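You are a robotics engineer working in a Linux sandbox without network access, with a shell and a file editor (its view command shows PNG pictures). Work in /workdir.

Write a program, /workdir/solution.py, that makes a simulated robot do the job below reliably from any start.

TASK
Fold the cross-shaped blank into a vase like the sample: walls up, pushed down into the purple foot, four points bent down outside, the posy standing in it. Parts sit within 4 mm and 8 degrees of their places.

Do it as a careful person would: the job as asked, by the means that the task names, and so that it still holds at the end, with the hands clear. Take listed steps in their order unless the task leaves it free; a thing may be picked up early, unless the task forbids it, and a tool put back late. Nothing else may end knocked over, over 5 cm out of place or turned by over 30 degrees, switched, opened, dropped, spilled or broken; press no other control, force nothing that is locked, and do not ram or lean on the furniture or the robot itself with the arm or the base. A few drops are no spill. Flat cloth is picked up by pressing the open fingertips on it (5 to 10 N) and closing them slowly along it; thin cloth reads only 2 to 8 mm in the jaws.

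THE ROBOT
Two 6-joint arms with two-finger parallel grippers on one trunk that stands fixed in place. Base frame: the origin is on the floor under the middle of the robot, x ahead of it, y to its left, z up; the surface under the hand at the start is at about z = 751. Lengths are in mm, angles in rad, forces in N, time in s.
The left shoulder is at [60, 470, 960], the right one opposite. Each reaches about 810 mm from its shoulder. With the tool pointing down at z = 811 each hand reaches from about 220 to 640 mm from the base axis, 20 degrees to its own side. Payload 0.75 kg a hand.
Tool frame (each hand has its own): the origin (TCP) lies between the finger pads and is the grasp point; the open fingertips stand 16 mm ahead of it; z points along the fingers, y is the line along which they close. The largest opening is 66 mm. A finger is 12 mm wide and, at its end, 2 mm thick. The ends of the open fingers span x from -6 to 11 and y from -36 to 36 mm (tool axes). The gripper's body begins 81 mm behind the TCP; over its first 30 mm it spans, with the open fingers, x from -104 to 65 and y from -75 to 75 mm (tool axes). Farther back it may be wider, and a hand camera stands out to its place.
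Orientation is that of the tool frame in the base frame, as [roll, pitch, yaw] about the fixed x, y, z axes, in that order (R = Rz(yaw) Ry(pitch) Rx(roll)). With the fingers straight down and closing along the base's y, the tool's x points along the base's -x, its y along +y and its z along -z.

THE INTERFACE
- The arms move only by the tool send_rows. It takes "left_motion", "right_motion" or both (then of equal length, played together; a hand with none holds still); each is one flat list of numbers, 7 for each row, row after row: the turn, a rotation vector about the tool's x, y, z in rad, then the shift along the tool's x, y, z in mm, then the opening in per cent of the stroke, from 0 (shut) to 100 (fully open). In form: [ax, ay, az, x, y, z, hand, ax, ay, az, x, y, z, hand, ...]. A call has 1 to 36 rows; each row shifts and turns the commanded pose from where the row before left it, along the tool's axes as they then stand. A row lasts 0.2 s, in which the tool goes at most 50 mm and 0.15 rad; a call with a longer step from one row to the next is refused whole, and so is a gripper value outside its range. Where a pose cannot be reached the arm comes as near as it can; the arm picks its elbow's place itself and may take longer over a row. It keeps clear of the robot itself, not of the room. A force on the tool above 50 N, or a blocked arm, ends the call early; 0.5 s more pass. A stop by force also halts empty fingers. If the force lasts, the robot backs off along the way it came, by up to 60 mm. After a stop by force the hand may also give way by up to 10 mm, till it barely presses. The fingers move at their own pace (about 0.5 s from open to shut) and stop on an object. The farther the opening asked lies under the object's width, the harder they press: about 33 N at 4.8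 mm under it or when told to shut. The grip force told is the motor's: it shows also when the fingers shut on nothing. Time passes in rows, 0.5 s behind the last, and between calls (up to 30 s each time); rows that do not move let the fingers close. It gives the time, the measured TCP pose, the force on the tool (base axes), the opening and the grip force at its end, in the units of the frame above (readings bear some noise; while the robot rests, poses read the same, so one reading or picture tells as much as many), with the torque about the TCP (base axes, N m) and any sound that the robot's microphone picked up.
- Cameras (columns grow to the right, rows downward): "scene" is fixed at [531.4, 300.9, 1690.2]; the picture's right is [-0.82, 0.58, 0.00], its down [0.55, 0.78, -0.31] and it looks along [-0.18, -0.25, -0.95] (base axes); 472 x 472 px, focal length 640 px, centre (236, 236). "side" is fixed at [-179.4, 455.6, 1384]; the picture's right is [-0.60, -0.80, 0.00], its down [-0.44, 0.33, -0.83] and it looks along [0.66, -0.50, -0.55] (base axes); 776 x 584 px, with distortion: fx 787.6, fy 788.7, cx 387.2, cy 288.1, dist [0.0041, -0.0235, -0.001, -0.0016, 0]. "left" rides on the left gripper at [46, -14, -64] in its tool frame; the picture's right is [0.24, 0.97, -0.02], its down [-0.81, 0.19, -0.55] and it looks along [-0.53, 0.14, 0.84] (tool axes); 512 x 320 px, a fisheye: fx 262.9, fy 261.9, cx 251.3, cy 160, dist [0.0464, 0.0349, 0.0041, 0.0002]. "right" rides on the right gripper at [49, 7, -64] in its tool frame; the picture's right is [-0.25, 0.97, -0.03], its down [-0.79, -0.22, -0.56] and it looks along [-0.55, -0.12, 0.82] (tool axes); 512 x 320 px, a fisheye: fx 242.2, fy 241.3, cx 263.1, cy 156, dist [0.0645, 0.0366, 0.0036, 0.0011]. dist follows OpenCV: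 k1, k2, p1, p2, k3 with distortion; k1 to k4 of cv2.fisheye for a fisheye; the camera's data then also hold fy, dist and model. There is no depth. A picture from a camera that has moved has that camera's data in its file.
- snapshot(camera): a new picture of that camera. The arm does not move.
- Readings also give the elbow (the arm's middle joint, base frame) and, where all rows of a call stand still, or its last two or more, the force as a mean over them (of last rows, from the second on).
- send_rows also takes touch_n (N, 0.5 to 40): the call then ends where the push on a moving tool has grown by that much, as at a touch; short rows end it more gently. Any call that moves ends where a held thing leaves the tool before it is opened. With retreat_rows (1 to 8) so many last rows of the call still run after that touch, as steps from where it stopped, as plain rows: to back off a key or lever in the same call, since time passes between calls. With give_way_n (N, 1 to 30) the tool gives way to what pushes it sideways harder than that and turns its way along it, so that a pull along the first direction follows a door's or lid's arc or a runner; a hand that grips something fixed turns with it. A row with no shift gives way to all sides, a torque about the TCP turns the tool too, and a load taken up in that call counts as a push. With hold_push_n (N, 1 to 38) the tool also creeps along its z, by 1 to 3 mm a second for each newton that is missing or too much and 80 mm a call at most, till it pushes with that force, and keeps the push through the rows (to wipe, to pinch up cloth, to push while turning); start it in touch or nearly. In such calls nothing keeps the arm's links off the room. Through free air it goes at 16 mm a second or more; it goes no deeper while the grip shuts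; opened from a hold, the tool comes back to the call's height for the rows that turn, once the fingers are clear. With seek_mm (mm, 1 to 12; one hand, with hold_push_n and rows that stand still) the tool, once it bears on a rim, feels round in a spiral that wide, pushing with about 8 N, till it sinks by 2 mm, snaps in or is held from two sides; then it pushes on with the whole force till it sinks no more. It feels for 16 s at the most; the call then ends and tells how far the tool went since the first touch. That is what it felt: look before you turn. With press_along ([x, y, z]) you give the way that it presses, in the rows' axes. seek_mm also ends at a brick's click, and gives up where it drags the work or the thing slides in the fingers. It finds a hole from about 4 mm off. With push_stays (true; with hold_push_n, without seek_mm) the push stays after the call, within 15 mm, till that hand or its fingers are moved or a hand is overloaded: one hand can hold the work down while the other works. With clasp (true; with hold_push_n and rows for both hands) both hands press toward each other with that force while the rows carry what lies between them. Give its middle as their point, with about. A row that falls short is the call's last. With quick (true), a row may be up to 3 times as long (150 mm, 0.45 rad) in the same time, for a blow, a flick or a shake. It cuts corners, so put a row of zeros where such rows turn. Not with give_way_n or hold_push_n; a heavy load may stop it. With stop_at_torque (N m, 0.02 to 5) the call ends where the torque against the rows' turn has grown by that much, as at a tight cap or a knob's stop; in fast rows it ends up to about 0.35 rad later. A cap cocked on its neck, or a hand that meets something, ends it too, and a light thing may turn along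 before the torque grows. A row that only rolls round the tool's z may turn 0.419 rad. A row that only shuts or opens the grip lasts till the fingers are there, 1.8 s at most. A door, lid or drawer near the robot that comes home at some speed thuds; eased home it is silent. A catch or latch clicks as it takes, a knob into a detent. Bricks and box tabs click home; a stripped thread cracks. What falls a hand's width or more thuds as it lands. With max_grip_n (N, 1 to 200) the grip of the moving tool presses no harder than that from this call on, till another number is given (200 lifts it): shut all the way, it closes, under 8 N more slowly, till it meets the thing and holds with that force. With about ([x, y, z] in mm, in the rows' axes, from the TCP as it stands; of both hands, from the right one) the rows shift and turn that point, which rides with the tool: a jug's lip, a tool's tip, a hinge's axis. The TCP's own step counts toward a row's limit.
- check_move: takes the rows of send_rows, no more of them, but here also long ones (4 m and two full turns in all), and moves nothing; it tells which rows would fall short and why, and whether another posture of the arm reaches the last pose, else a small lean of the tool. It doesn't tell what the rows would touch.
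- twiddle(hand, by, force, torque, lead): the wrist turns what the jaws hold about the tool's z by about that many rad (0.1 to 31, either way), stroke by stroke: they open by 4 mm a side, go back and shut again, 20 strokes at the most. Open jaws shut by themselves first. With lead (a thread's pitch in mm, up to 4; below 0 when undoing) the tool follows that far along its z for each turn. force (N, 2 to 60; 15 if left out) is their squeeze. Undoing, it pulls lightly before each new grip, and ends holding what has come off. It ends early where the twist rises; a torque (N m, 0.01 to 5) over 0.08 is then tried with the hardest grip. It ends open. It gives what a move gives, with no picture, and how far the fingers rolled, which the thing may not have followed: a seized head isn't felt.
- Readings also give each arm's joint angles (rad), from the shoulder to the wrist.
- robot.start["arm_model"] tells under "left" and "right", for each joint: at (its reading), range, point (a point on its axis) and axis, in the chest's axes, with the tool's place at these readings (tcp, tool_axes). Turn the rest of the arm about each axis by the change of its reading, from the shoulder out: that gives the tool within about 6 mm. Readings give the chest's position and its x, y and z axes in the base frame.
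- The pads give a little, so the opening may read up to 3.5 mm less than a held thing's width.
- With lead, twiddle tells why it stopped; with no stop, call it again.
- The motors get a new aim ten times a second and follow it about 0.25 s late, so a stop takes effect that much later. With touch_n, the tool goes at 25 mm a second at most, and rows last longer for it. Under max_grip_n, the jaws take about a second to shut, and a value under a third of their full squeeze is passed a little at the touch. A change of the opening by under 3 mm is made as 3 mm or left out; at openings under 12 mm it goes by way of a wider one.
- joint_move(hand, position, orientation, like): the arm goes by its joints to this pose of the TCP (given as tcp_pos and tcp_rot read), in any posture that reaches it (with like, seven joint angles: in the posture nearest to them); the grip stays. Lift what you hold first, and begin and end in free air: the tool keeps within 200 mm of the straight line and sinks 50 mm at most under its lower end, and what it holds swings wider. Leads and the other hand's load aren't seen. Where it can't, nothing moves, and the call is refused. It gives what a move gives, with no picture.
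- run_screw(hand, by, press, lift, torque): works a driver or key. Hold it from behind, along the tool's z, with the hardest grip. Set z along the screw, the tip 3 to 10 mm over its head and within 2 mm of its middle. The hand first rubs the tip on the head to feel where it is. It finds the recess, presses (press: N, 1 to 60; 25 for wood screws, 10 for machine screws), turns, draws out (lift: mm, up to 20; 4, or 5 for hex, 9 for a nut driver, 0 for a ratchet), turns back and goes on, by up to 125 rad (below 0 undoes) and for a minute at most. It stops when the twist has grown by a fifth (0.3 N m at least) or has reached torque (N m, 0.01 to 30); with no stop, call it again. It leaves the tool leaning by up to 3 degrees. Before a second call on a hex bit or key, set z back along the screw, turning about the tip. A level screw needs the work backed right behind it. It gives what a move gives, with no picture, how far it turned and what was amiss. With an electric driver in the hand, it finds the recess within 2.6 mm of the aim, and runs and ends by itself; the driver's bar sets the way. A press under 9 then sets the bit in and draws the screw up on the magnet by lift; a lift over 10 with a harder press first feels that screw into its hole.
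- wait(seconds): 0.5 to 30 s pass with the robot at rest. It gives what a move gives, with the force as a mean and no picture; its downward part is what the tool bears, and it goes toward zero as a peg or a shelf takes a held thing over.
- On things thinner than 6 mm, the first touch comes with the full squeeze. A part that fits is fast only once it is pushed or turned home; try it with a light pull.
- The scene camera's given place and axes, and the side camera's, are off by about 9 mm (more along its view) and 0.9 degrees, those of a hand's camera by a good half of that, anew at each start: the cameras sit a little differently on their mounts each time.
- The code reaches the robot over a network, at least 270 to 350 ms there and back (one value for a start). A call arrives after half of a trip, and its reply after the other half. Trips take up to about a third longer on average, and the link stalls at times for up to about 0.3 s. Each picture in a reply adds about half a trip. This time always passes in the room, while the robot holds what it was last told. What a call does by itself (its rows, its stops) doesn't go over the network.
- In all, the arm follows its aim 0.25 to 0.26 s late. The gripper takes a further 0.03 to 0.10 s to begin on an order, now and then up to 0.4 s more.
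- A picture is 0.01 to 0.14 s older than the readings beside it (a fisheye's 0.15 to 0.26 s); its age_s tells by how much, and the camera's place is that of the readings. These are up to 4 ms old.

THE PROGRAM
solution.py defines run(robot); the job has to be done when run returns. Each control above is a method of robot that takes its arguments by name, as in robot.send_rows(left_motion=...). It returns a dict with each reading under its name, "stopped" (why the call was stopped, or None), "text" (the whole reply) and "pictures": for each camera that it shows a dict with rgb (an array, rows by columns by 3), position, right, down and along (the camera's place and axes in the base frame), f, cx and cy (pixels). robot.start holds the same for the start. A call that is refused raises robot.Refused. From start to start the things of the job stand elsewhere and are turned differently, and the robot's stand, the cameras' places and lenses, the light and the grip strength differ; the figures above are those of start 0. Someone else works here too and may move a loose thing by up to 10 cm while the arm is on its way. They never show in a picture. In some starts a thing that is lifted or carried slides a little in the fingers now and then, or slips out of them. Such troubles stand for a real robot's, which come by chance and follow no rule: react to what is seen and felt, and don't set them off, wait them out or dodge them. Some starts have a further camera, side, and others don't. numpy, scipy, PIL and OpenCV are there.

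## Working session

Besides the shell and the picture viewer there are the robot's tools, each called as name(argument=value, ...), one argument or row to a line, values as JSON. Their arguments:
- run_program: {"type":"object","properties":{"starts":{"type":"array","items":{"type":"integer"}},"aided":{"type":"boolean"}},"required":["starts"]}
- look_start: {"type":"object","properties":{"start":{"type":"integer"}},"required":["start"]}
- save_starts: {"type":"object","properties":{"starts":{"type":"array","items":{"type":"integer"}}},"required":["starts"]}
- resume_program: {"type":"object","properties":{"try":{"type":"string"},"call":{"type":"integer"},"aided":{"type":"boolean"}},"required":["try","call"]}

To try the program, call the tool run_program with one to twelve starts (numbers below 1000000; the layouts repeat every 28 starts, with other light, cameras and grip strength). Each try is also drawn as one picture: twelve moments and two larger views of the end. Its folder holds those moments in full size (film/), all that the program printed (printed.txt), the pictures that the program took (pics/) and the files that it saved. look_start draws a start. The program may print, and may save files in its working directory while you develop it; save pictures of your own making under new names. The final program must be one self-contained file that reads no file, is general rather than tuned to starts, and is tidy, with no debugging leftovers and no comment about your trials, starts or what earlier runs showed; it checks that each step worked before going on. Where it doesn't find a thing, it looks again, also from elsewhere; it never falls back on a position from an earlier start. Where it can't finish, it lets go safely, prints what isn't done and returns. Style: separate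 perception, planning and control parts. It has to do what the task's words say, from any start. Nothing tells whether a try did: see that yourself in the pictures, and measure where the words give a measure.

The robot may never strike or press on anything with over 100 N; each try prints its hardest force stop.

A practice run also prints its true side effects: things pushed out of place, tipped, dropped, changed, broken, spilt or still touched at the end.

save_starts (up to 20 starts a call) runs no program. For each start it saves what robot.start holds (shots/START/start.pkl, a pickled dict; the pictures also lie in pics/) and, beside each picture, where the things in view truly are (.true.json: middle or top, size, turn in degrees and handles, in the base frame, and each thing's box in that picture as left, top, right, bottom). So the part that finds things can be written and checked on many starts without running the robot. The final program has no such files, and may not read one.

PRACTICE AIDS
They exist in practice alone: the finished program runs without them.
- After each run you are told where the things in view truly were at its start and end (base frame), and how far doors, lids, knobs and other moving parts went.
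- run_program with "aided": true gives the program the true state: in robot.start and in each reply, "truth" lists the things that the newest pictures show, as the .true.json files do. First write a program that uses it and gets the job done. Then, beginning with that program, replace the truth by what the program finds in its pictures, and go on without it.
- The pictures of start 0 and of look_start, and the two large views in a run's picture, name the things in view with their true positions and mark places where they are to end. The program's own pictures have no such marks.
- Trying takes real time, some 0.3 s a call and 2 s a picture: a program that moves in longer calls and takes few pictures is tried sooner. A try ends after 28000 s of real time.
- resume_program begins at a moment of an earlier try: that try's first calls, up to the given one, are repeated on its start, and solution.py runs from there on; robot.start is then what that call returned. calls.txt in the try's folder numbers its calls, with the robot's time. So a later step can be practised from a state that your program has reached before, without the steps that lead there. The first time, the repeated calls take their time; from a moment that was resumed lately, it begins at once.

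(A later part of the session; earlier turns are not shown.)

View /workdir/v/a.png

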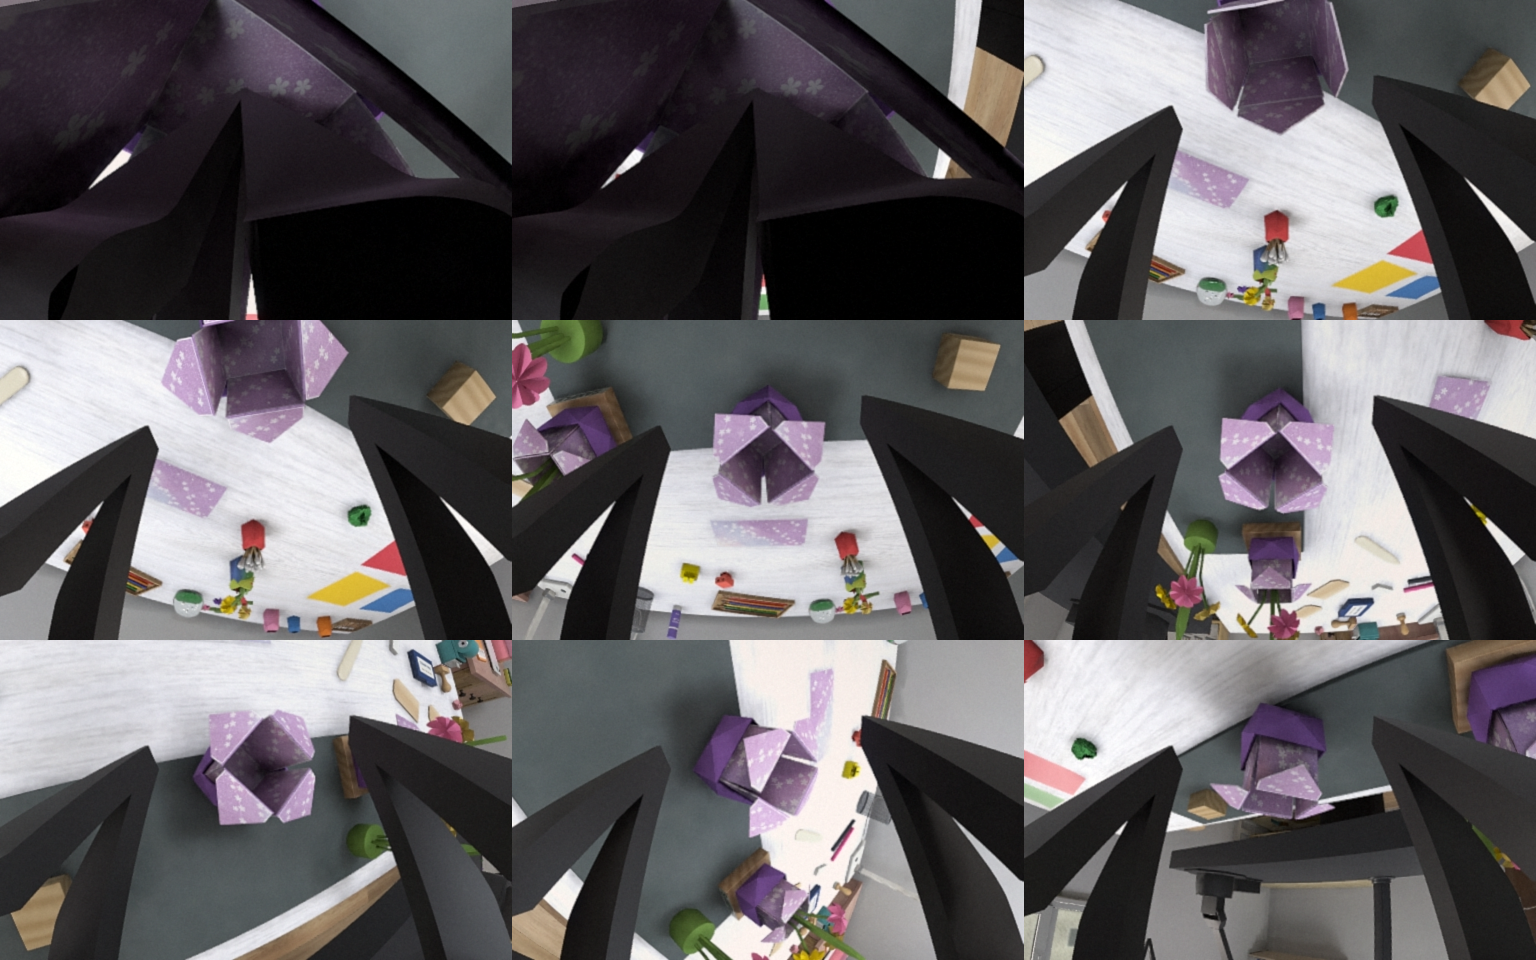

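```bash
cd /workdir && ls && wc -l src/* dev/* && cat src/00_head.py src/10_arm.py src/20_vision.py
```

```text
build.py
dev
fitb.py
geo.py
k1.py
k2.py
last.py
lib.py
m1.py
m2.py
mkres.py
notes.sh
pics
pk.py
runs
shots
solution.py
src
start0
t.py
t2.py
t3.py
t4.py
t5.py
t6.py
tools.py
v
   117 src/00_head.py
    66 src/10_arm.py
   281 src/20_vision.py
   159 src/30_shapes.py
    99 src/35_find.py
   174 src/40_control.py
   148 src/50_plan.py
    21 dev/E_006_start14.npy
    16 dev/E_006_start22.npy
    22 dev/E_006_start26.npy
   141 dev/aid.py
    44 dev/base.py
   342 dev/cal_006_start14.pkl
   339 dev/cal_006_start22.pkl
   347 dev/cal_006_start26.pkl
    25 dev/e1.py
     9 dev/e2.py
    20 dev/e3.py
    10 dev/e4.py
    14 dev/e5.py
     5 dev/e6.py
    18 dev/e7.py
    20 dev/e8.py
    24 dev/kin.py
    34 dev/rec.py
    11 dev/res.py
  2506 total
"""Fold a cross-shaped card blank into a vase in its purple foot and stand the posy in it.

Parts: geometry, arm model, perception, control, planning, and the job's steps.
Lengths are in mm and angles in rad; a pose is a pair (position, rotation matrix).
"""
import itertools

import cv2
import numpy as np
from scipy.spatial import ConvexHull

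# ======================================================================================
# Geometry
# ======================================================================================

DEG = np.pi / 180
QUARTER = np.pi / 2
UP = np.array([0.0, 0.0, 1.0])


class Setback(Exception):
    """A step did not work out."""


def rot_x(a):
    c, s = np.cos(a), np.sin(a)
    return np.array([[1, 0, 0], [0, c, -s], [0, s, c]])


def rot_y(a):
    c, s = np.cos(a), np.sin(a)
    return np.array([[c, 0, s], [0, 1, 0], [-s, 0, c]])


def rot_z(a):
    c, s = np.cos(a), np.sin(a)
    return np.array([[c, -s, 0], [s, c, 0], [0, 0, 1]])


def turn(vector):
    """Rotation matrix of a rotation vector."""
    return cv2.Rodrigues(np.array(vector, float))[0]


def turn_vector(rot):
    """Rotation vector of a rotation matrix."""
    skew = np.array([rot[2, 1] - rot[1, 2], rot[0, 2] - rot[2, 0], rot[1, 0] - rot[0, 1]]) / 2
    sine, cosine = np.linalg.norm(skew), (np.trace(rot) - 1) / 2
    if sine < 1e-7:
        return skew if cosine > 0 else cv2.Rodrigues(np.array(rot))[0].ravel()
    return skew * np.arctan2(sine, cosine) / sine


def length(v):
    return np.linalg.norm(v, axis=-1)


def unit(v):
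    v = np.asarray(v, float)
    return v / np.maximum(length(v), 1e-9)[..., None]


def heading(angle):
    """Level unit vector at a bearing."""
    return np.array([np.cos(angle), np.sin(angle), 0.0])


def bearing(v):
    return np.arctan2(v[1], v[0])


def wrap(angle, period=2 * np.pi):
    return (angle + period / 2) % period - period / 2


def ramp(value, zero, one):
    """0 at `zero`, 1 at `one`, straight between and level beyond."""
    return np.clip((value - zero) / (one - zero), 0, 1)


def place(pose, points):
    return np.asarray(points, float) @ pose[1].T + pose[0]


def unplace(pose, points):
    return (np.asarray(points, float) - pose[0]) @ pose[1]


def compose(a, b):
    return a[0] + a[1] @ b[0], a[1] @ b[1]


def invert(pose):
    return -pose[0] @ pose[1], pose[1].T


def nudged(pose, change):
    """The pose shifted and turned along its own axes by six small numbers."""
    return compose(pose, (change[:3], turn(change[3:])))


def blend(a, b, share):
    return a[0] + share * (b[0] - a[0]), a[1] @ turn(share * turn_vector(a[1].T @ b[1]))


def tool_axes(pointing, closing):
    """Tool rotation with the fingers along `pointing` that close along `closing`."""
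    z = unit(pointing)
    x = unit(np.cross(closing, z))
    return np.column_stack([x, np.cross(z, x), z])


def grid(*ranges):
    """All combinations of the given coordinates, one to a row."""
    return np.array(list(itertools.product(*ranges)), float)


# ======================================================================================
# Arm model
# ======================================================================================

SIDES = ("left", "right")
SHOULDER = {"left": np.array([60.0, 470.0, 960.0]), "right": np.array([60.0, -470.0, 960.0])}
JOINT_SIGNS = {"left": np.array([-1, 1, 1, -1, 1, -1]), "right": np.ones(6)}
JOINT_MIN = np.array([-3.0, -1.7, 0.40, -2.95, -1.75, -2.95])
JOINT_MAX = np.array([3.0, 1.18, 3.0, 2.95, 2.12, 2.95])
UPPER_ARM, UPPER_ARM_SKEW, FOREARM, HAND = 305.85, 0.196, 300.0, 199.8
FLANGE = np.array([[0.0, 0.0, 1.0], [0.0, 1.0, 0.0], [-1.0, 0.0, 0.0]])
STIFFNESS = np.array([43.0, 265.0, 227.0, 78.0, 37.0, 10.4]) * 1000
FULL_GAP = 66.0


def arm_links(side, q):
    """Elbow, wrist and tool rotation at the joint angles q."""
    base = rot_z(q[0])
    lean = q[1] + UPPER_ARM_SKEW
    elbow = SHOULDER[side] + base @ [UPPER_ARM * np.sin(lean), 0, UPPER_ARM * np.cos(lean)]
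    forearm = base @ rot_y(q[1] + q[2] - QUARTER)
    rot = forearm @ rot_x(q[3]) @ rot_y(q[4]) @ rot_x(q[5]) @ FLANGE
    return elbow, elbow + FOREARM * forearm[:, 0], rot


def tool_pose(side, q):
    _, wrist, rot = arm_links(side, q)
    return wrist + HAND * rot[:, 2], rot


def both_postures(side, pose):
    """Joint angles of a tool pose, with the wrist bent one way and the other."""
    wrist = pose[0] - HAND * pose[1][:, 2] - SHOULDER[side]
    span = np.clip(length(wrist), 50, UPPER_ARM + FOREARM - 0.01)
    at_shoulder = np.arccos((UPPER_ARM**2 + span**2 - FOREARM**2) / (2 * UPPER_ARM * span))
    at_elbow = np.arccos((UPPER_ARM**2 + FOREARM**2 - span**2) / (2 * UPPER_ARM * FOREARM))
    arm = [bearing(wrist),
           np.arctan2(length(wrist[:2]), wrist[2]) - at_shoulder - UPPER_ARM_SKEW,
           np.pi - at_elbow + UPPER_ARM_SKEW]
    m = (rot_z(arm[0]) @ rot_y(arm[1] + arm[2] - QUARTER)).T @ pose[1] @ FLANGE.T
    bend = np.arccos(np.clip(m[0, 0], -1, 1))
    return [np.array(arm + [np.arctan2(s * m[1, 0], -s * m[2, 0]), s * bend,
                            np.arctan2(s * m[0, 1], s * m[0, 2])]) for s in (1, -1)]


def joint_angles(side, pose, near=None):
    """Joint angles of a tool pose (of the two wrist postures the one nearer to `near`)."""
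    postures = both_postures(side, pose)
    if near is None:
        return min(postures, key=lambda q: abs(q[3]))
    postures = [near + wrap(q - near) for q in postures]
    return min(postures, key=lambda q: length(q - near))


def joint_give(side, q, force):
    """How far the joints' commands must lead for the tool to push with a force."""
    position = tool_pose(side, q)[0]
    levers = np.array([tool_pose(side, q + step)[0] - position for step in 1e-4 * np.eye(6)]) * 1e4
    return levers @ force / STIFFNESS


def joint_room(q):
    """Distance of a posture from the nearest joint limit; negative where it is out of reach."""
    return min((q - JOINT_MIN).min(), (JOINT_MAX - q).min())


# ======================================================================================
# Perception: pictures, edges and least squares
# ======================================================================================

class Unknown:
    """Numbers that the pictures refine, with a Gaussian prior."""

    def __init__(self, value, spread):
        self.value = np.array(value, float)
        self.prior = self.value.copy()
        self.spread = np.broadcast_to(np.array(spread, float), self.value.shape).copy()


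def pose_error(shift, angle):
    return Unknown(np.zeros(6), [shift] * 3 + [angle] * 3)


def told_pose(picture):
    """A camera's pose as its picture tells it."""
    u, _, v = np.linalg.svd(np.array([picture[k] for k in ("right", "down", "along")], float).T)
    return np.array(picture["position"], float), u @ v


def read_pose(reading, side):
    """A tool's pose as the motors tell it."""
    roll, pitch, yaw = reading[side + "_tcp_rot"]
    return np.array(reading[side + "_tcp_pos"], float), rot_z(yaw) @ rot_y(pitch) @ rot_x(roll)


class Lens:
    def __init__(self, picture):
        self.focal = np.array([picture["f"], picture.get("fy", picture["f"])], float)
        self.centre = np.array([picture["cx"], picture["cy"]], float) - 0.5
        self.fisheye = picture.get("model") == "fisheye"
        self.dist = np.array(picture.get("dist", np.zeros(5)), float)

    def fisheye_gain(self, angle):
        k, square = self.dist, angle * angle
        return 1 + square * (k[0] + square * (k[1] + square * (k[2] + square * k[3])))

    def pixels(self, points):
        """Pixels of points given in the camera's axes."""
        if self.fisheye:
            off_axis = np.maximum(np.hypot(points[..., 0], points[..., 1]), 1e-9)
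            angle = np.arctan2(off_axis, points[..., 2])
            flat = points[..., :2] * (angle * self.fisheye_gain(angle) / off_axis)[..., None]
        else:
            k1, k2, p1, p2, k3 = self.dist
            depth = np.maximum(points[..., 2], 1.0)
            x, y = points[..., 0] / depth, points[..., 1] / depth
            r2 = np.minimum(x * x + y * y, 1.0)
            gain = 1 + r2 * (k1 + r2 * (k2 + r2 * k3))
            flat = np.stack([x * gain + 2 * p1 * x * y + p2 * (r2 + 2 * x * x),
                             y * gain + 2 * p2 * x * y + p1 * (r2 + 2 * y * y)], -1)
        return flat * self.focal + self.centre

    def rays(self, pixels):
        """Unit directions of pixels in the camera's axes."""
        flat = (np.asarray(pixels, float) - self.centre) / self.focal
        if not self.fisheye:
            rays = np.concatenate([flat, np.ones_like(flat[..., :1])], -1)
            for _ in range(4):
                rays[..., :2] += (pixels - self.pixels(rays)) / self.focal
            return unit(rays)
        angle = radius = length(flat)[..., None]
        for _ in range(12):
            angle = radius / self.fisheye_gain(angle)
        return np.concatenate([unit(flat) * np.sin(angle), np.cos(angle)], -1)


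class FixedCamera:
    """A camera in the room, which sits a little off its told pose."""

    def __init__(self, name):
        self.name = name
        self.error = pose_error(9, 0.9 * DEG)
        self.unknowns = [self.error]

    def anchor(self, picture, near):
        return told_pose(picture)

    def pose(self, told):
        return nudged(told, self.error.value)


class HandCamera:
    """A camera on a hand: both its mount and the arm's joint readings are a little off."""

    def __init__(self, side, mount):
        self.name = side
        self.told_mount = mount
        self.error = pose_error(5, 0.5 * DEG)
        self.joint_error = Unknown(np.zeros(6), np.array([1.2, 0.8, 0.8, 2.5, 2.5, 2.5]) * DEG)
        self.unknowns = [self.error, self.joint_error]

    def mount(self):
        return nudged(self.told_mount, self.error.value)

    def anchor(self, picture, near):
        """The joint readings at which a picture was taken."""
        return joint_angles(self.name, compose(told_pose(picture), invert(self.told_mount)), near)

    def pose(self, q):
        return compose(tool_pose(self.name, q + self.joint_error.value), self.mount())


def sample(image, pixels, outside=np.nan):
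    """Values of a float picture between its pixels."""
    flat = np.asarray(pixels, np.float32).reshape(-1, 2)
    padded = np.resize(flat, (len(flat) // 1024 + 1, 1024, 2))
    values = cv2.remap(image, padded[..., 0], padded[..., 1], cv2.INTER_LINEAR,
                       borderMode=cv2.BORDER_CONSTANT, borderValue=(outside,) * 4)
    values = values.reshape((-1,) + image.shape[2:])[:len(flat)]
    return values.reshape(np.shape(pixels)[:-1] + image.shape[2:])


def colour_maps(rgb):
    """How well each pixel fits each material (0 to 1), judged against the table's white."""
    logs = np.log(cv2.GaussianBlur(rgb, (0, 0), 0.8) + 12)
    tones = np.dstack([logs.mean(2), (logs[..., 0] + logs[..., 2]) / 2 - logs[..., 1],
                       logs[..., 2] - logs[..., 0]])
    some = tones[::3, ::3].reshape(-1, 3)
    grey = some[(np.abs(some[:, 1]) < 0.11) & (np.abs(some[:, 2]) < 0.3)]
    grey = grey if len(grey) > 100 else some
    white = np.median(grey[grey[:, 0] > np.percentile(grey[:, 0], 95) - 0.3], axis=0)
    light, magenta, blue = np.moveaxis(tones - white, 2, 0)
    plain = ramp(np.abs(magenta + 0.02), 0.2, 0.12)
    return {
        "board": ramp(light, -0.25, -0.42) * ramp(light, -1.35, -1.1) * plain
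        * ramp(blue, -0.25, -0.15),
        "table": ramp(light, -0.55, -0.35) * ramp(np.abs(magenta), 0.1, 0.06),
        "dark": ramp(light, -0.25, -0.45) * plain,
        "black": ramp(light, -0.9, -1.15) * plain,
        "bright": ramp(light, -0.55, -0.35),
        "lilac": ramp(magenta, 0.04, 0.09) * ramp(magenta, 0.33, 0.26) * ramp(blue, -0.3, -0.18),
        "purple": ramp(magenta, 0.24, 0.34) * ramp(blue, -0.18, -0.05),
        "green": ramp(magenta, -0.17, -0.28) * ramp(blue - 1.7 * magenta, -0.05, 0.1),
    }


class View:
    """One picture with its camera's geometry."""

    def __init__(self, camera, picture, near=None, gap=None):
        self.camera = camera
        self.lens = Lens(picture)
        self.anchor = camera.anchor(picture, near)
        self.gap = gap
        self.rgb = cv2.GaussianBlur(np.asarray(picture["rgb"], np.float32), (0, 0), 0.6)
        self.chroma = (self.rgb @ np.float32([1, -2, 1]))[..., None]
        self.maps = colour_maps(self.rgb)
        self.play = pose_error(0.5, 0.12 * DEG) if gap is not None else pose_error(1e-3, 1e-6)
        self.unknowns = camera.unknowns + [self.play]
        self.clear = np.ones(self.rgb.shape[:2], np.float32)

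    def pose(self):
        return nudged(self.camera.pose(self.anchor), self.play.value)

    def project(self, points):
        return self.lens.pixels(unplace(self.pose(), points))

    def on_level(self, pixels, height):
        """Where the rays of pixels meet a level plane."""
        origin, rot = self.pose()
        rays = self.lens.rays(pixels) @ rot.T
        return origin + rays * ((height - origin[2]) / np.minimum(rays[..., 2:], -1e-3))

    def shows(self, material, points):
        """A material's map at points; NaN where they are outside or behind the fingers."""
        pixels = self.project(points)
        hidden = sample(self.clear, pixels, 0) < 0.5
        return np.where(hidden, np.nan, sample(self.maps[material], pixels))


def edge_samples(edges, step):
    """Points along edges (start, end, a point inside); each with one ahead and one inward."""
    rows = [np.zeros((0, 3, 3))]
    for start, end, inner in np.asarray(edges, float):
        count = max(1, int(length(end - start) / step))
        points = start + np.outer((np.arange(count) + 0.5) / count, end - start)
        rows.append(np.stack([points, points + 0.2 * unit(end - start),
                              points + 0.2 * unit(inner - points)], 1))
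    return np.concatenate(rows)


class Outline:
    """The edges of one shape as found in one view, within `span` pixels of where expected."""

    NOISE = 0.6

    def __init__(self, view, shape, span):
        self.view, self.shape, self.span = view, shape, span
        self.unknowns = shape.depends_on(view)
        found = [self.search(edge_samples(edges, shape.STEP), *looks)
                 for edges, *looks in shape.edges(view) if len(edges)]
        found.append((np.zeros((0, 3)), np.zeros((0, 2)), np.zeros((0, 2)), np.zeros((0, 3))))
        self.points, self.pixels, self.normals, self.expected = map(np.concatenate, zip(*found))

    def search(self, samples, image, inside, outside):
        """The best step from `inside` to `outside` (or bright line) across each edge sample."""
        view = self.view
        at, ahead, inward = np.moveaxis(self.shape.pixels(view, samples), 1, 0)
        normals = unit(ahead - at)[:, ::-1] * [1, -1]
        normals *= np.where(((inward - at) * normals).sum(1) > 0, -1, 1)[:, None]
        offsets = np.arange(-self.span - 3, self.span + 3.1, 0.5)
        line = at[:, None] + normals[:, None] * offsets[:, None]
        colours = sample(image, line)
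        member, clear = sample(inside, line, 0), sample(view.clear, line, 0)
        if self.shape.HIDDEN_BY_FINGERS:
            member = member * (clear > 0.5)
        if outside is None:
            level = colours.mean(2)
            contrast = 3 * (level[:, 5:-5] - np.maximum(level[:, :-10], level[:, 10:]))
            fitting = member[:, :-10] * member[:, 10:]
        else:
            contrast = length(colours[:, 3:-7] - colours[:, 7:-3])
            fitting = member[:, :-10] * sample(outside, line, 0)[:, 10:]
            if self.shape.HIDDEN_BY_FINGERS:
                fitting = fitting * (clear[:, 10:] > 0.5)
        before, here, after = contrast[:, :-2], contrast[:, 1:-1], contrast[:, 2:]
        offsets, fitting = offsets[6:-6], fitting[:, 1:-1]
        peak = (here >= before) & (here > after) & (here > 10) & (fitting > 0.35)
        score = np.where(peak, fitting * np.sqrt(np.abs(here)), 0)
        score = score / (1 + 0.5 * (offsets / self.span) ** 2)
        rows = np.flatnonzero(score.max(1) > 0)
        best = rows, score[rows].argmax(1)
        fine = (before[best] - after[best]) / (before[best] - 2 * here[best] + after[best]) / 4
        pixels = at[rows] + normals[rows] * (offsets[best[1]] + fine)[:, None]
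        in_sight = clear[:, clear.shape[1] // 2] > 0.5
        return samples[rows, 0], pixels, normals[rows], samples[in_sight, 0]

    def misfit(self):
        """Distances in pixels between the shape's edges and the found ones."""
        return ((self.shape.pixels(self.view, self.points) - self.pixels) * self.normals).sum(1)

    def matches(self):
        return int((np.abs(self.misfit()) < 1.2).sum())

    def support(self):
        """Share of the edges in sight that were found where the shape has them."""
        return self.matches() / max(len(self.expected), 12)


def adjust(outlines, free, rounds=3):
    """Robust Gauss-Newton fit of the free unknowns; gives each one's standard deviations."""
    ends = np.cumsum([len(u.value) for u in free])
    columns = {id(u): np.arange(end - len(u.value), end) for u, end in zip(free, ends)}
    spread = np.concatenate([u.spread for u in free])
    for _ in range(rounds):
        normal = np.eye(len(spread))
        slope = np.concatenate([u.value - u.prior for u in free]) / spread
        for outline in outlines:
            own = [u for u in outline.unknowns if id(u) in columns]
            if not own or not len(outline.points):
                continue
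            misfit, jacobian = outline.misfit(), []
            for unknown in own:
                for i, step in enumerate(unknown.spread * 1e-4):
                    unknown.value[i] += step
                    jacobian.append((outline.misfit() - misfit) * 1e4)
                    unknown.value[i] -= step
            weight = 1 / (1 + (misfit / max(0.5, outline.span / 5)) ** 2) / Outline.NOISE**2
            jacobian, index = np.array(jacobian), np.concatenate([columns[id(u)] for u in own])
            normal[np.ix_(index, index)] += (jacobian * weight) @ jacobian.T
            slope[index] += (jacobian * weight) @ misfit
        change = np.linalg.solve(normal, slope) * spread
        for unknown in free:
            unknown.value -= change[columns[id(unknown)]]
    deviation = np.sqrt(np.diag(np.linalg.inv(normal))) * spread
    return [deviation[columns[id(u)]] for u in free]


def fit(pairs, free, spans=(10, 5, 3)):
    """Fit unknowns to (view, shape) pairs, seeking edges in ever narrower bands."""
    for span in spans:
        outlines = [Outline(view, shape, span) for view, shape in pairs]
        for unknown, deviation in zip(free, adjust(outlines, free)):
            unknown.deviation = deviation
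    return outlines
```

```bash
cd /workdir && cat src/30_shapes.py src/35_find.py
```

```text
# ======================================================================================
# Perception: the shapes of the things
# ======================================================================================

class Solid:
    """A convex body, for the edges that bound it as seen from a point."""

    def __init__(self, corners):
        self.hull = ConvexHull(corners)
        self.middle = self.hull.points.mean(0)
        faces = self.hull.simplices
        self.edges = np.array([[face, other, *np.delete(faces[face], k)]
                               for face, others in enumerate(self.hull.neighbors)
                               for k, other in enumerate(others) if face < other])

    def contour(self, eye):
        facing = self.hull.equations @ np.append(eye, 1) > 0
        ends = self.edges[facing[self.edges[:, 0]] != facing[self.edges[:, 1]], 2:]
        return [(a, b, self.middle) for a, b in self.hull.points[ends]]


def four_ways(points):
    """Points or edges together with their copies at each quarter turn about the vertical."""
    return np.concatenate([np.asarray(points, float) @ rot_z(k * QUARTER).T for k in range(4)])


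def ring(radius, height, count=24):
    return np.array([radius * heading(a) + height * UP for a in np.arange(count) * 2 * np.pi / count])


class Shape:
    """A thing with a position, a yaw and a lean (a level rotation vector)."""

    STEP = 4
    HIDDEN_BY_FINGERS = True

    def __init__(self, position, yaw, height_spread=15.0, lean=(0, 0), lean_spread=0.02 * DEG):
        self.where = Unknown([*position, yaw, *lean],
                             [30, 30, height_spread, 15 * DEG, lean_spread, lean_spread])
        self.unknowns = [self.where]

    @property
    def position(self):
        return self.where.value[:3].copy()

    @property
    def yaw(self):
        return self.where.value[3]

    @property
    def lean(self):
        return length(self.where.value[4:])

    def pose(self):
        return self.position, turn([*self.where.value[4:], 0]) @ rot_z(self.yaw)

    def world(self, points):
        return place(self.pose(), points)

    def eye(self, view):
        """The camera's position in the shape's own axes."""
        return unplace(self.pose(), view.pose()[0])

    def pixels(self, view, points):
        return view.project(self.world(points))

    def depends_on(self, view):
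        return view.unknowns + self.unknowns


class Board(Shape):
    """The folding board; its origin is the middle of its top and its y runs along it."""

    STEP = 10
    HALF = np.array([100.0, 290.0])
    THICKNESS, STAND_HEIGHT = 8.0, 30.0
    SOLID = Solid(grid([-100.2, 100.2], [-290.7, 290.7], [-7.5, -1.5]))

    def edges(self, view):
        return [(self.SOLID.contour(self.eye(view)), view.rgb, view.maps["dark"], view.maps["table"])]


class Foot(Shape):
    """The purple foot; its origin is the middle of its underside."""

    STEP = 2.5
    HEIGHT, RIM, FLOOR = 37.0, 31.4, 2.5
    SOLID = Solid(four_ways([[RIM, RIM, HEIGHT], [39, 0, 15], [30.5, 30.5, 0]]))

    def edges(self, view):
        purple = view.maps["purple"]
        return [(self.SOLID.contour(self.eye(view)), view.chroma, purple, 1 - purple)]


BASE, CREASE, POINT_SHOULDER, TIP, POINT_HALF = 25.6, 100.0, 110.0, 131.0, 24.5


class Blank(Shape):
    """The flat blank; its origin is the middle of its upper face."""

    RIM = four_ways([[[x0, s * y0, 0], [x1, s * y1, 0], [x0, 0, 0]] for s in (1, -1)
                     for x0, y0, x1, y1 in [(BASE + 3, BASE, CREASE, BASE),
                                            (CREASE + 1, POINT_HALF, POINT_SHOULDER, POINT_HALF),
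                                            (POINT_SHOULDER, POINT_HALF, TIP, 0)]])

    @staticmethod
    def covers(points, margin=0.0):
        """Which points (in the blank's axes) lie within the cross."""
        near, far = np.sort(np.abs(points[..., :2]), axis=-1).T
        return ((near < BASE + margin) & (far + 0.85 * near < TIP + 1.3 * margin)).T

    def edges(self, view):
        return [(self.RIM, view.rgb, view.maps["bright"], view.maps["dark"])]


class Fingers:
    """The hand's own fingers as its camera sees them, given in the tool's axes."""

    STEP = 1.5
    HIDDEN_BY_FINGERS = False
    TIP = 15.5
    # Cross-sections of one finger: z, x from, x to, y from, y to (y from its pad).
    SECTIONS = np.array([[15.3, -1.15, 8.6, 0, 2.1], [-42, -21.8, 20.1, 5.8, 27],
                         [-48, -23, 22, 5.8, 36], [-60, -23, 22, 5.8, 39], [-81, -23, 22, 5.8, 34]])

    @staticmethod
    def section(cut, gap, sign, count=2):
        z, x0, x1, y0, y1 = cut
        return grid(np.linspace(x0, x1, count), sign * (gap / 2 + np.linspace(y0, y1, count)), [z])

    def edges(self, view):
        eye, black = view.camera.mount()[0], view.maps["black"]
        ends = [Solid(np.concatenate([self.section(cut, view.gap, sign) for cut in self.SECTIONS[:2]]))
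                for sign in (1, -1)]
        edges = [edge for end in ends for edge in end.contour(eye) if max(edge[0][2], edge[1][2]) > 0]
        return [(edges, view.rgb, black, 1 - black)]

    def pixels(self, view, points):
        return view.lens.pixels(unplace(view.camera.mount(), points))

    def depends_on(self, view):
        return [view.camera.error]

    def mask(self, view):
        """Mark the pixels that the fingers cover."""
        covered = np.zeros(view.clear.shape, np.uint8)
        cuts = np.concatenate([np.linspace(a, b, 4, endpoint=False)
                               for a, b in zip(self.SECTIONS, self.SECTIONS[1:])])
        for sign in (1, -1):
            pixels = self.pixels(view, np.array([self.section(cut, view.gap, sign, 3) for cut in cuts]))
            pixels = np.round(np.clip(pixels, -3000, 3000)).astype(np.int32)
            for pair in zip(pixels, pixels[1:]):
                cv2.fillConvexPoly(covered, cv2.convexHull(np.concatenate(pair)), 1)
        view.clear = 1 - cv2.dilate(covered, np.ones((7, 7), np.uint8)).astype(np.float32)


FINGERS = Fingers()


# ======================================================================================
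# Perception: finding the things
# ======================================================================================

TABLE_HEIGHT = 751.0
CELL = 4.0
SEARCH_AREA = np.stack(np.meshgrid(np.arange(120, 820, CELL), np.arange(-640, 640, CELL), [0.0],
                                   indexing="ij"), -1)[:, :, 0]


def plan_view(view, material, height):
    """A material's map laid out over the table, for things at one height."""
    return view.shows(material, SEARCH_AREA + height * UP).astype(np.float32)


def best_match(plan, pattern, radius, yaws=(0.0,)):
    """Score, position and yaw at which a plan view is high in a pattern's inside and low round it."""
    steps = np.arange(-int(radius / CELL), int(radius / CELL) + 1) * CELL
    offsets = grid(steps, steps, [0]).reshape(len(steps), len(steps), 3)
    matches = []
    for yaw in yaws:
        inside, around = pattern(offsets @ rot_z(yaw))
        scores = cv2.filter2D(np.nan_to_num(plan), -1, inside / inside.sum() - around / around.sum())
        cell = np.unravel_index(scores.argmax(), scores.shape)
        matches.append((scores[cell], SEARCH_AREA[cell], yaw))
    return max(matches, key=lambda match: match[0])


def spot_board(view):
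    """The board's rough pose from one view, or None."""
    def pattern(points):
        beyond = (np.abs(points[..., :2]) - Board.HALF).max(-1)
        return (beyond < 0) & (beyond > -35), (beyond > 0) & (beyond < 25)

    height = TABLE_HEIGHT + Board.THICKNESS
    plan = plan_view(view, "board", height) - plan_view(view, "table", height)
    score, position, yaw = best_match(plan, pattern, 345, np.arange(-90, 90, 2.5) * DEG)
    return Board(position + height * UP, yaw) if score > 0.6 else None


def spot_blank(view, height):
    """The flat blank's rough pose from one view, or None."""
    def pattern(points):
        return Blank.covers(points), Blank.covers(points, 22) & ~Blank.covers(points)

    plan = plan_view(view, "lilac", height) + plan_view(view, "bright", height)
    score, position, yaw = best_match(plan, pattern, 165, np.arange(-45, 45, 3) * DEG)
    return Blank(position + height * UP, yaw) if score > 0.8 else None


def agreement(scores):
    """Sum of map values round one half, along the last axis; unseen points count for nothing."""
    return np.nansum(scores - 0.5, axis=-1)


def aim_roughly(view, board, blank, reach):
    """Turn a view by up to `reach` until the board and the blank lie where it shows them."""
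    spots = board.world(grid(np.arange(-130, 131, 20), np.arange(-320, 321, 20), [0]))
    on_board = (np.abs(unplace(board.pose(), spots)[:, :2]) < Board.HALF).all(1)
    bare = ~Blank.covers(unplace(blank.pose(), view.on_level(view.project(spots), blank.position[2])))
    card = grid(np.arange(-126, 127, 12), np.arange(-126, 127, 12), [0])
    probes = [(unplace(view.pose(), points), np.where(view.clear > 0.5, image, np.float32(np.nan)))
              for points, image in [(spots[on_board & bare], view.maps["board"]),
                                    (spots[~on_board & bare], 0.35 + 0.65 * view.maps["table"]
                                     - 0.35 * view.maps["board"]),
                                    (blank.world(card[Blank.covers(card)]),
                                     (view.maps["lilac"] + view.maps["bright"]) / 2)]]
    best = np.zeros(3)
    for step, count in ((reach / 7, 7), (reach / 18, 2)):
        tilts = np.arange(-count, count + 1) * step
        tries = best + grid(tilts, tilts, np.array([-2.5, 0, 2.5]) * step)
        turns = np.array([turn(vector) for vector in tries])
        scores = sum(agreement(sample(image, view.lens.pixels(points @ turns))) for points, image in probes)
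        best = tries[scores.argmax()]
    view.play.value[3:] += best


def seat_camera(views):
    """Find how a hand's camera sits on its mount from where its views show the fingers."""
    camera, gap = views[0].camera, views[0].gap
    black = np.min([view.maps["black"] for view in views], axis=0)
    samples = edge_samples(FINGERS.edges(views[0])[0][0], 3)
    samples = samples[samples[:, 0, 2] > -20]
    eye, rot = camera.mount()
    at, ahead, inward = np.moveaxis(samples, 1, 0)
    across = unit(np.cross(ahead - at, at - eye))
    across *= np.sign(((inward - at) * across).sum(1))[:, None]
    best = np.zeros(3)
    for step, count, margin in ((2.0, 9, 1.5), (0.6, 3, 0.7)):
        shifts = np.arange(-count, count + 1) * step
        tries = best + grid(shifts, shifts, shifts)
        inner, outer = (agreement(sample(black, views[0].lens.pixels(
            (at + sign * margin * across - eye) @ rot - tries[:, None]))) for sign in (1, -1))
        best = tries[(inner - outer).argmax()]
    camera.error.value[:3] += best
    outlines = fit([(view, FINGERS) for view in views], [camera.error], (5, 3))
    return outlines
```

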